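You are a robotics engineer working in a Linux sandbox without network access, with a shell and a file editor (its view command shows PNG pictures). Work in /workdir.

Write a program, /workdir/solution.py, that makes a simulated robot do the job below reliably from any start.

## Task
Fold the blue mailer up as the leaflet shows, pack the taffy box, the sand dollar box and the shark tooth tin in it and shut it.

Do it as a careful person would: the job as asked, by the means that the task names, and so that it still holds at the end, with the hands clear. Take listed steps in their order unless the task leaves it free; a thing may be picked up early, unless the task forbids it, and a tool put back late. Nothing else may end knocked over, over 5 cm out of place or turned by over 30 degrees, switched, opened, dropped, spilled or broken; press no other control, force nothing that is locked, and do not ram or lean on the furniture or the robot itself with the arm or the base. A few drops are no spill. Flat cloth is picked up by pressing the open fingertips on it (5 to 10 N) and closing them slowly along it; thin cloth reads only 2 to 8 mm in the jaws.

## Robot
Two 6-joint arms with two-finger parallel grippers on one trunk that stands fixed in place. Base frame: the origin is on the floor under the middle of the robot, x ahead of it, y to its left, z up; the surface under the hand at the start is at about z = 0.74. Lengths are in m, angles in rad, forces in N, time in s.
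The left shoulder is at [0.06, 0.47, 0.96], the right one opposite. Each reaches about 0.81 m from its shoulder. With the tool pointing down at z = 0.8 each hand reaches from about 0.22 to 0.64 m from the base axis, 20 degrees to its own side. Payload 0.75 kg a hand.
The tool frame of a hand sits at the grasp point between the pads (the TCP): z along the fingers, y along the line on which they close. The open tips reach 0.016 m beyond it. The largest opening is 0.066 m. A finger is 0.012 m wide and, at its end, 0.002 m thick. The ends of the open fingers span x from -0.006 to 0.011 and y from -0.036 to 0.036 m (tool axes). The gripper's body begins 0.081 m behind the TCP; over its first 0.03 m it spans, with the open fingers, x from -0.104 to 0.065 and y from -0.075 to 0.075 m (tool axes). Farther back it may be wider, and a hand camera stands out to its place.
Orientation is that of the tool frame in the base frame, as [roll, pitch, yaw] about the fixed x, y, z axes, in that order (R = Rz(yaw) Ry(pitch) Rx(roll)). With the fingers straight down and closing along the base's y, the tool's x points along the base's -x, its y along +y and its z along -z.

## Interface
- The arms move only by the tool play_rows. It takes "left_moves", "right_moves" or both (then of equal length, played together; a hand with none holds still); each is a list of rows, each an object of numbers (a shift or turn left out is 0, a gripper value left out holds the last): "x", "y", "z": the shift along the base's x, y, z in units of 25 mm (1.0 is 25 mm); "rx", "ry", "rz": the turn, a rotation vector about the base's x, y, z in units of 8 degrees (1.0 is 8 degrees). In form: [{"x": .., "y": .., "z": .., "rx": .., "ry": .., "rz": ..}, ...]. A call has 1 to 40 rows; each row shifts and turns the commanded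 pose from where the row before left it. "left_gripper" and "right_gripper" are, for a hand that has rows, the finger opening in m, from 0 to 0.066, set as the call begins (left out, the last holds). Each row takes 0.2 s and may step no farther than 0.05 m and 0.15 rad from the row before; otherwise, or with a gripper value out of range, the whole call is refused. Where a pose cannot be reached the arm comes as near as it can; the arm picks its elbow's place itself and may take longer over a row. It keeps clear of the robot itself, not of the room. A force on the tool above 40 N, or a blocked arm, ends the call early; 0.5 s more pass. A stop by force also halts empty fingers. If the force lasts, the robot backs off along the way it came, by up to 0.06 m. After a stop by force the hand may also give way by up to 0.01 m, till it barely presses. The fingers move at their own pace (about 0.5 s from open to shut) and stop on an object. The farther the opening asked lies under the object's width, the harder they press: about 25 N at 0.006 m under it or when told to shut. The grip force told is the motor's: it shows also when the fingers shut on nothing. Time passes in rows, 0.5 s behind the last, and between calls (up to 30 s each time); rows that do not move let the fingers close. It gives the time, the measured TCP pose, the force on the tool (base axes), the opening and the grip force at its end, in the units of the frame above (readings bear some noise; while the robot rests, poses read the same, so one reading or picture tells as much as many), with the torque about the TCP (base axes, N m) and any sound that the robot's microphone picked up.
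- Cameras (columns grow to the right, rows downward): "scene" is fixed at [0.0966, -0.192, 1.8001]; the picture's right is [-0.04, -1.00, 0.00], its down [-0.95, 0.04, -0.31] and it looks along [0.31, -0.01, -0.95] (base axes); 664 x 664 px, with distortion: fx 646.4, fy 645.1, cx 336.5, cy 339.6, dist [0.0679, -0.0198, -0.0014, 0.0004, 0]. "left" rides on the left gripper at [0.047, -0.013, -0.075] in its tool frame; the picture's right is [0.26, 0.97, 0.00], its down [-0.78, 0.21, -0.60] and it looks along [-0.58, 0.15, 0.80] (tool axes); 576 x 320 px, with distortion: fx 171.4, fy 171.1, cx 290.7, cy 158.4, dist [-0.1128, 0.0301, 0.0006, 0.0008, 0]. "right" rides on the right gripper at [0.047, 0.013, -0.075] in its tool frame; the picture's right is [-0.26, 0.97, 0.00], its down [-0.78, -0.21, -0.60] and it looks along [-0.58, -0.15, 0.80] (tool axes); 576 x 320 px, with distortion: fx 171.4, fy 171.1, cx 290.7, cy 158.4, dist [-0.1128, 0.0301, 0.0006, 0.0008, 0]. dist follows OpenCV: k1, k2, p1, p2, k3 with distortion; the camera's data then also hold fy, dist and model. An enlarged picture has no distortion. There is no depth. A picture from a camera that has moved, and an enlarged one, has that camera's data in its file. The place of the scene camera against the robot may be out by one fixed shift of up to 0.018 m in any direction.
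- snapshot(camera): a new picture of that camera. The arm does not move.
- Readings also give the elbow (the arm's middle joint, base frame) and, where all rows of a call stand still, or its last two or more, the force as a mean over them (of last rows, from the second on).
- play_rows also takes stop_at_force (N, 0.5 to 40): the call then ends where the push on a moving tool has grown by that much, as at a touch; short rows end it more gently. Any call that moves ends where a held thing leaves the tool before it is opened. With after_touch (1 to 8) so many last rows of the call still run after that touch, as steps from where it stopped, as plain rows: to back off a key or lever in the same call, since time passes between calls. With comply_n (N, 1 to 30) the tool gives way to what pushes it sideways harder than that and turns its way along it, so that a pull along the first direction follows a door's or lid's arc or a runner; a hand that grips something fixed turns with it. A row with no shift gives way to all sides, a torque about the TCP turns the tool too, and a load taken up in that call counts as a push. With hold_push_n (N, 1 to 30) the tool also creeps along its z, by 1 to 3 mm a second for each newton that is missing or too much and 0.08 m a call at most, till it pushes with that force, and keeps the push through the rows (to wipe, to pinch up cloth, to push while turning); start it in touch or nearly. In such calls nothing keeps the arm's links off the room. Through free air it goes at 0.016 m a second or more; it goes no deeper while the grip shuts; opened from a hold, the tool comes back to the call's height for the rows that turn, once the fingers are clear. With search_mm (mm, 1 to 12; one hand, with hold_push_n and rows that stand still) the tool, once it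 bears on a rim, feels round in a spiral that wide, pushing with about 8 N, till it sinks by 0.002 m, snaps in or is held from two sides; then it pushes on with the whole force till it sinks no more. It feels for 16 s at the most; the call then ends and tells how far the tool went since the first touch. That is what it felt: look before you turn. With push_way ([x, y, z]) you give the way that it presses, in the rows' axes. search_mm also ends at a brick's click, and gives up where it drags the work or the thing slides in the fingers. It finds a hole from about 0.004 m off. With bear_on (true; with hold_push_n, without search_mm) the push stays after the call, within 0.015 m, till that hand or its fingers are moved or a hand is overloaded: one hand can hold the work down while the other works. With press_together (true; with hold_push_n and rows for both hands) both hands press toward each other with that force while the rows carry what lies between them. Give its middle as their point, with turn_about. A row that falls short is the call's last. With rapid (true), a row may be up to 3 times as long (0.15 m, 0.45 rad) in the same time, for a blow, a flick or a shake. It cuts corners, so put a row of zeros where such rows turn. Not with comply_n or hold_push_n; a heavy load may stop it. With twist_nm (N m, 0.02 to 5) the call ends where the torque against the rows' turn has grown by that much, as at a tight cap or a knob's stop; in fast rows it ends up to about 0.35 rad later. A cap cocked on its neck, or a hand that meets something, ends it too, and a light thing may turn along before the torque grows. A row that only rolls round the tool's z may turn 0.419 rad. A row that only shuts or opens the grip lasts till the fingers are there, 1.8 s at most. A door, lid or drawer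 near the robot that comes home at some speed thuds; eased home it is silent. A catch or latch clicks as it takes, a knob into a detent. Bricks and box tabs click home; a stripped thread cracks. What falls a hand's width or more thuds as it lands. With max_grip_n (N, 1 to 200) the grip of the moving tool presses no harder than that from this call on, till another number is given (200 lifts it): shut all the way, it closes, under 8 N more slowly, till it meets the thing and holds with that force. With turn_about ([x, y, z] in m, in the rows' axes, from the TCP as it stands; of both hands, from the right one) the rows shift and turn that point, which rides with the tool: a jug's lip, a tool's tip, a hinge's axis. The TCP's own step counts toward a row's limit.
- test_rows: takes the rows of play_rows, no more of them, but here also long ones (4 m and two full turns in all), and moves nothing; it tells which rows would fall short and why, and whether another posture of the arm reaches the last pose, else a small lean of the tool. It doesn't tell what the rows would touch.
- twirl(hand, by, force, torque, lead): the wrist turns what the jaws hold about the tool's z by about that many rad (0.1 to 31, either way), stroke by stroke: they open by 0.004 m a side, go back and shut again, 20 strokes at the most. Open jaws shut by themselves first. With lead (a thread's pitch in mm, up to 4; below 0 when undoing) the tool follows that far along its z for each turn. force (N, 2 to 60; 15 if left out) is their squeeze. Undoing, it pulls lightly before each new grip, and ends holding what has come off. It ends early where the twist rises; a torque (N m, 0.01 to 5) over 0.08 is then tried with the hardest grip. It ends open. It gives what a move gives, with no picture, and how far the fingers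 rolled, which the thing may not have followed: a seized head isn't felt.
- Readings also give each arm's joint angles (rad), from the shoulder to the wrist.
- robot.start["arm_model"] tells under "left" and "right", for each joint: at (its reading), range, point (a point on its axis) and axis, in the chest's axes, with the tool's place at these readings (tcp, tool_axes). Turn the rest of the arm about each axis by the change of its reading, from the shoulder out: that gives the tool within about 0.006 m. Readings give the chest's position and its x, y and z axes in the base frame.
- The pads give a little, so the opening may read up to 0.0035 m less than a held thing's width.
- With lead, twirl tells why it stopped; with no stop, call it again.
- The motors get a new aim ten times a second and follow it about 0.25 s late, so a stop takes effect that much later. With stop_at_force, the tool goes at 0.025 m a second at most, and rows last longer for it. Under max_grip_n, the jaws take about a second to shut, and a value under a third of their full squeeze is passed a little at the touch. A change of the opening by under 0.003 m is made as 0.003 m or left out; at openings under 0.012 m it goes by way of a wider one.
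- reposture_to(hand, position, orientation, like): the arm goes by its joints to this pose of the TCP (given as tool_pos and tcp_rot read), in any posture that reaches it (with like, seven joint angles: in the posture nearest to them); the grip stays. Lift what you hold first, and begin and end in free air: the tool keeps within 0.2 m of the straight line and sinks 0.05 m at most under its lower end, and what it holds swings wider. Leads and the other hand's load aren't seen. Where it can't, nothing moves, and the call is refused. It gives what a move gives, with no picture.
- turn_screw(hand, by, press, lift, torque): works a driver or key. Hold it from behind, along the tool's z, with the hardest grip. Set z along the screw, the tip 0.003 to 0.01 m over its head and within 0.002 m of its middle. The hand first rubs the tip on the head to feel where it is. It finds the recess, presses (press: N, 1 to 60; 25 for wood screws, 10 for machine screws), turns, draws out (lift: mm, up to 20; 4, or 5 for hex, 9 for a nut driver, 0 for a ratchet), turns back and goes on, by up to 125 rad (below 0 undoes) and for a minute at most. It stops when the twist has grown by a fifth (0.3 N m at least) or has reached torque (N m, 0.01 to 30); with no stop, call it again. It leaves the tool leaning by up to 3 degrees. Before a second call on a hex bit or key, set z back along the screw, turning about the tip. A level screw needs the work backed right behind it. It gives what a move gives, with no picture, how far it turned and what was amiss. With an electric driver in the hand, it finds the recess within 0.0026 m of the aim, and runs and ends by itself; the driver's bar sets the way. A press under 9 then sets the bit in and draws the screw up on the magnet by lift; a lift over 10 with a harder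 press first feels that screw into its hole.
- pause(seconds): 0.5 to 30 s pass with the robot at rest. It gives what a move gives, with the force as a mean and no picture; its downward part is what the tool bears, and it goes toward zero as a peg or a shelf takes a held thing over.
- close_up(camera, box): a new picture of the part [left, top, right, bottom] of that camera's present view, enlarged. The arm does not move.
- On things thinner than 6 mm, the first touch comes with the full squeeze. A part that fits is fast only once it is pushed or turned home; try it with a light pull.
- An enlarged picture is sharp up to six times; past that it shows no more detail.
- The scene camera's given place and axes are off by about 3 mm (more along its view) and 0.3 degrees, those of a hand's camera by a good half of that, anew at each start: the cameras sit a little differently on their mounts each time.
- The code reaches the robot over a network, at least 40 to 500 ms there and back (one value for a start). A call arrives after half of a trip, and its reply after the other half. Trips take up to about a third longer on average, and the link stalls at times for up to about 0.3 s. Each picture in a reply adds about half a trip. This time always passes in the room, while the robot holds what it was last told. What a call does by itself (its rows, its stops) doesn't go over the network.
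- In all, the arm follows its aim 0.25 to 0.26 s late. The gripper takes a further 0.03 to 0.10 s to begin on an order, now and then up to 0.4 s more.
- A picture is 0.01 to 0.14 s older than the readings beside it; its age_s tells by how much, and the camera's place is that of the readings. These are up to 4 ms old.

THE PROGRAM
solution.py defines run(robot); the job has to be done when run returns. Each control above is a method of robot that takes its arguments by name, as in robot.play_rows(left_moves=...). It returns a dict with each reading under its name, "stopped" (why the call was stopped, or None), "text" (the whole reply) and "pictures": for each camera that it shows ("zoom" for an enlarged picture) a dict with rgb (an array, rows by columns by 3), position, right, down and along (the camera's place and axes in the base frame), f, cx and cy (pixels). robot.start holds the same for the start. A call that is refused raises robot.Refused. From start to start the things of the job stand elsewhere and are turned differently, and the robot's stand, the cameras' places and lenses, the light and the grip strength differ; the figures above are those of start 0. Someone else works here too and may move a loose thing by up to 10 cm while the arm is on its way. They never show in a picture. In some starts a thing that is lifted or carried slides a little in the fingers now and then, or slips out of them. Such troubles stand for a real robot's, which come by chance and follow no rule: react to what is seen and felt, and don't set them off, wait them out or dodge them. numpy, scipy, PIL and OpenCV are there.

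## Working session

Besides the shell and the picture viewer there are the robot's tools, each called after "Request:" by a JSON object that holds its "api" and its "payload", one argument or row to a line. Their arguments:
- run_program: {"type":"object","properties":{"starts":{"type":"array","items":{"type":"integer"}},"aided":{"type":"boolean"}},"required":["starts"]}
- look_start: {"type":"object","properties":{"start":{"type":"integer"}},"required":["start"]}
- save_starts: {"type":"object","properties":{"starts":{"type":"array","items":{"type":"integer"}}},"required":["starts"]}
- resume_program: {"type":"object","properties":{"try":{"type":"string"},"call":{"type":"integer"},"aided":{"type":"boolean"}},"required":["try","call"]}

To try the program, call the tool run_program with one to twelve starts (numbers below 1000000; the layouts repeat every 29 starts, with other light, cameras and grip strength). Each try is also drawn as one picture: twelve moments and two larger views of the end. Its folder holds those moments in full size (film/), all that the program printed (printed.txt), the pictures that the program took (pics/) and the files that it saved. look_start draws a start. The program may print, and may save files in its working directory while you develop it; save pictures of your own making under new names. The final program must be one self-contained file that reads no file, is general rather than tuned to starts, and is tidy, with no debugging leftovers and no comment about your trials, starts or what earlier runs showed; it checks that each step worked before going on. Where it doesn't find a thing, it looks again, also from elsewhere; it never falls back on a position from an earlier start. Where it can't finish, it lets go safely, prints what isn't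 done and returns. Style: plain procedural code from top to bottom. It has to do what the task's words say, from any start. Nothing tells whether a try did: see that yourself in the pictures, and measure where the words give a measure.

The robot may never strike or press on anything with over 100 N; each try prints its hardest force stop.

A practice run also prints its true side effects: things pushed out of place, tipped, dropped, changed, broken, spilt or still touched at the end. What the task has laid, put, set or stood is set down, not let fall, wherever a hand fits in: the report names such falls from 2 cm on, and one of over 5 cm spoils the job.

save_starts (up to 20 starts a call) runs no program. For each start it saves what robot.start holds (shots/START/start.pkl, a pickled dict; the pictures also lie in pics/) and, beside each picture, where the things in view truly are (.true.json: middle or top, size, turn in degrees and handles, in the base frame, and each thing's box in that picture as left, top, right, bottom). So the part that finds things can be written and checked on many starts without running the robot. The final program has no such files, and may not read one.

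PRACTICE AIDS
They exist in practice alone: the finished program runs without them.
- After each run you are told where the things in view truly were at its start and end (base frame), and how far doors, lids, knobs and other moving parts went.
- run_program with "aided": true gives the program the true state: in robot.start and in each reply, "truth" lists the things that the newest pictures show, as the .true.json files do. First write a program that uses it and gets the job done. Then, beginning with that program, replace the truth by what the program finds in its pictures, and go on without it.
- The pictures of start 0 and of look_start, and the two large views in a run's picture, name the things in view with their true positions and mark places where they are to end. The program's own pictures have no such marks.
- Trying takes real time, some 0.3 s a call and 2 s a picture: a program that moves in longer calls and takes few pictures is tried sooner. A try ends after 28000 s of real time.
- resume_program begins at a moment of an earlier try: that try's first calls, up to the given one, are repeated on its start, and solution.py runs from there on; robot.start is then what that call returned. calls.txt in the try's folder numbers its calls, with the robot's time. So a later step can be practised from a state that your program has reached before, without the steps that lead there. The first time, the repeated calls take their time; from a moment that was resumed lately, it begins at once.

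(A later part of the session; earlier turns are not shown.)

View /workdir/m1.png

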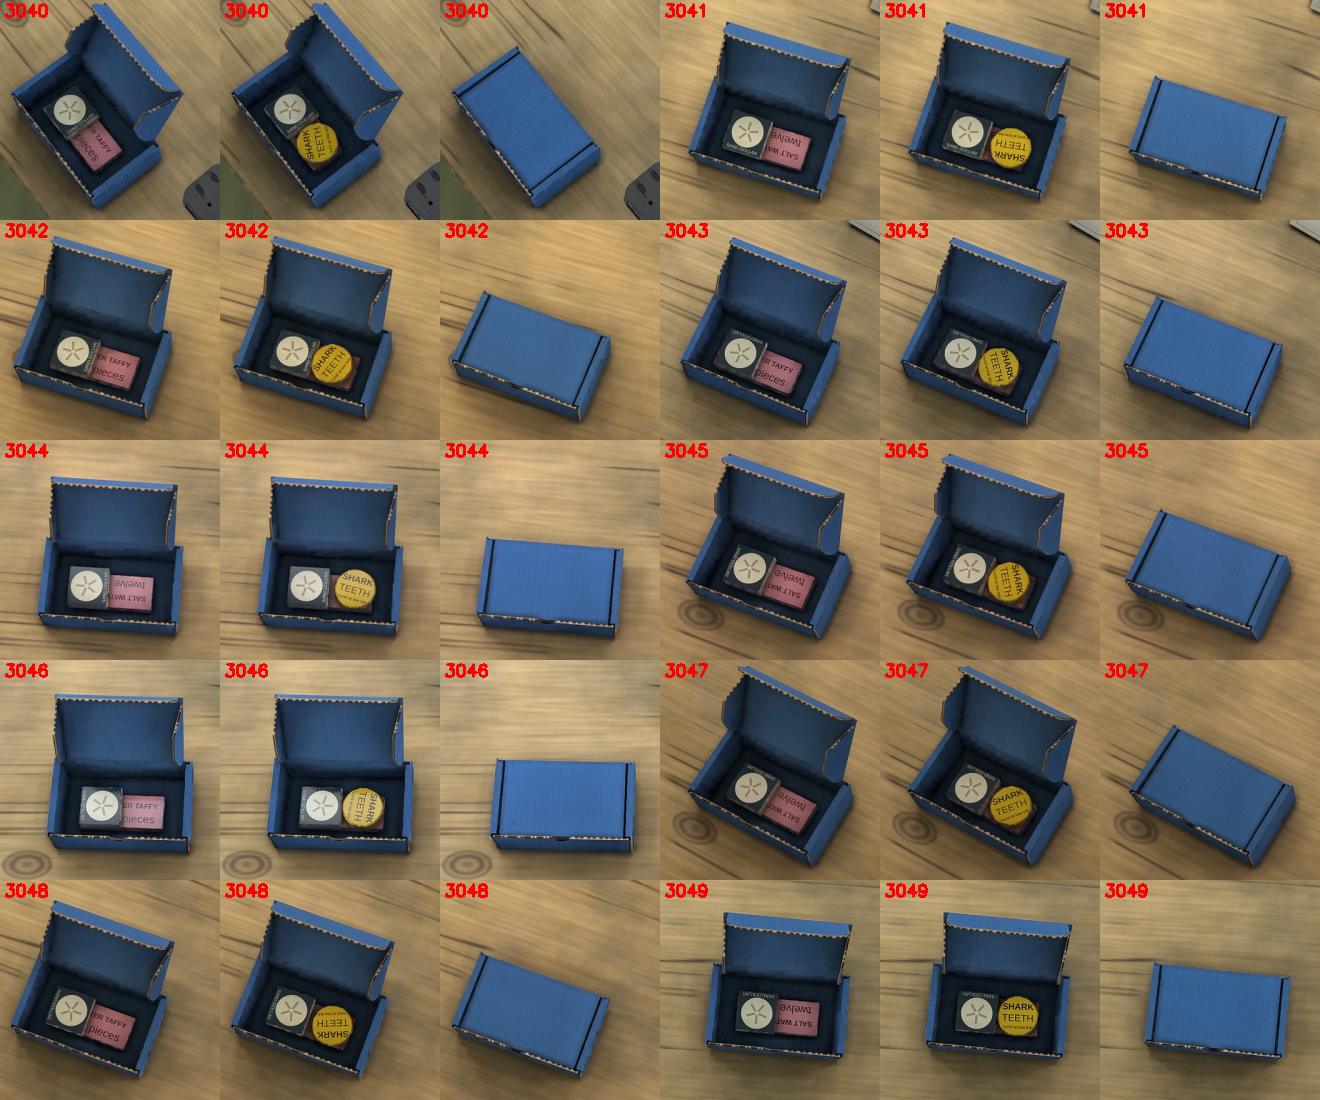

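```bash
cd /workdir && cmp solution.py old/final_4.py && echo identical && python3 -c "import ast;ast.parse(open('solution.py').read());print('parses')" && wc -l solution.py && grep -nE "truth|open\(|pickle|imwrite|imread|np\.load|np\.save" solution.py; grep -nE "^(import|from) " solution.py
```

```text
identical
parses
1546 solution.py
7:from contextlib import suppress
9:import cv2
10:import numpy as np
11:from scipy.ndimage import map_coordinates
12:from scipy.spatial import ConvexHull
13:from scipy.spatial.transform import Rotation
```

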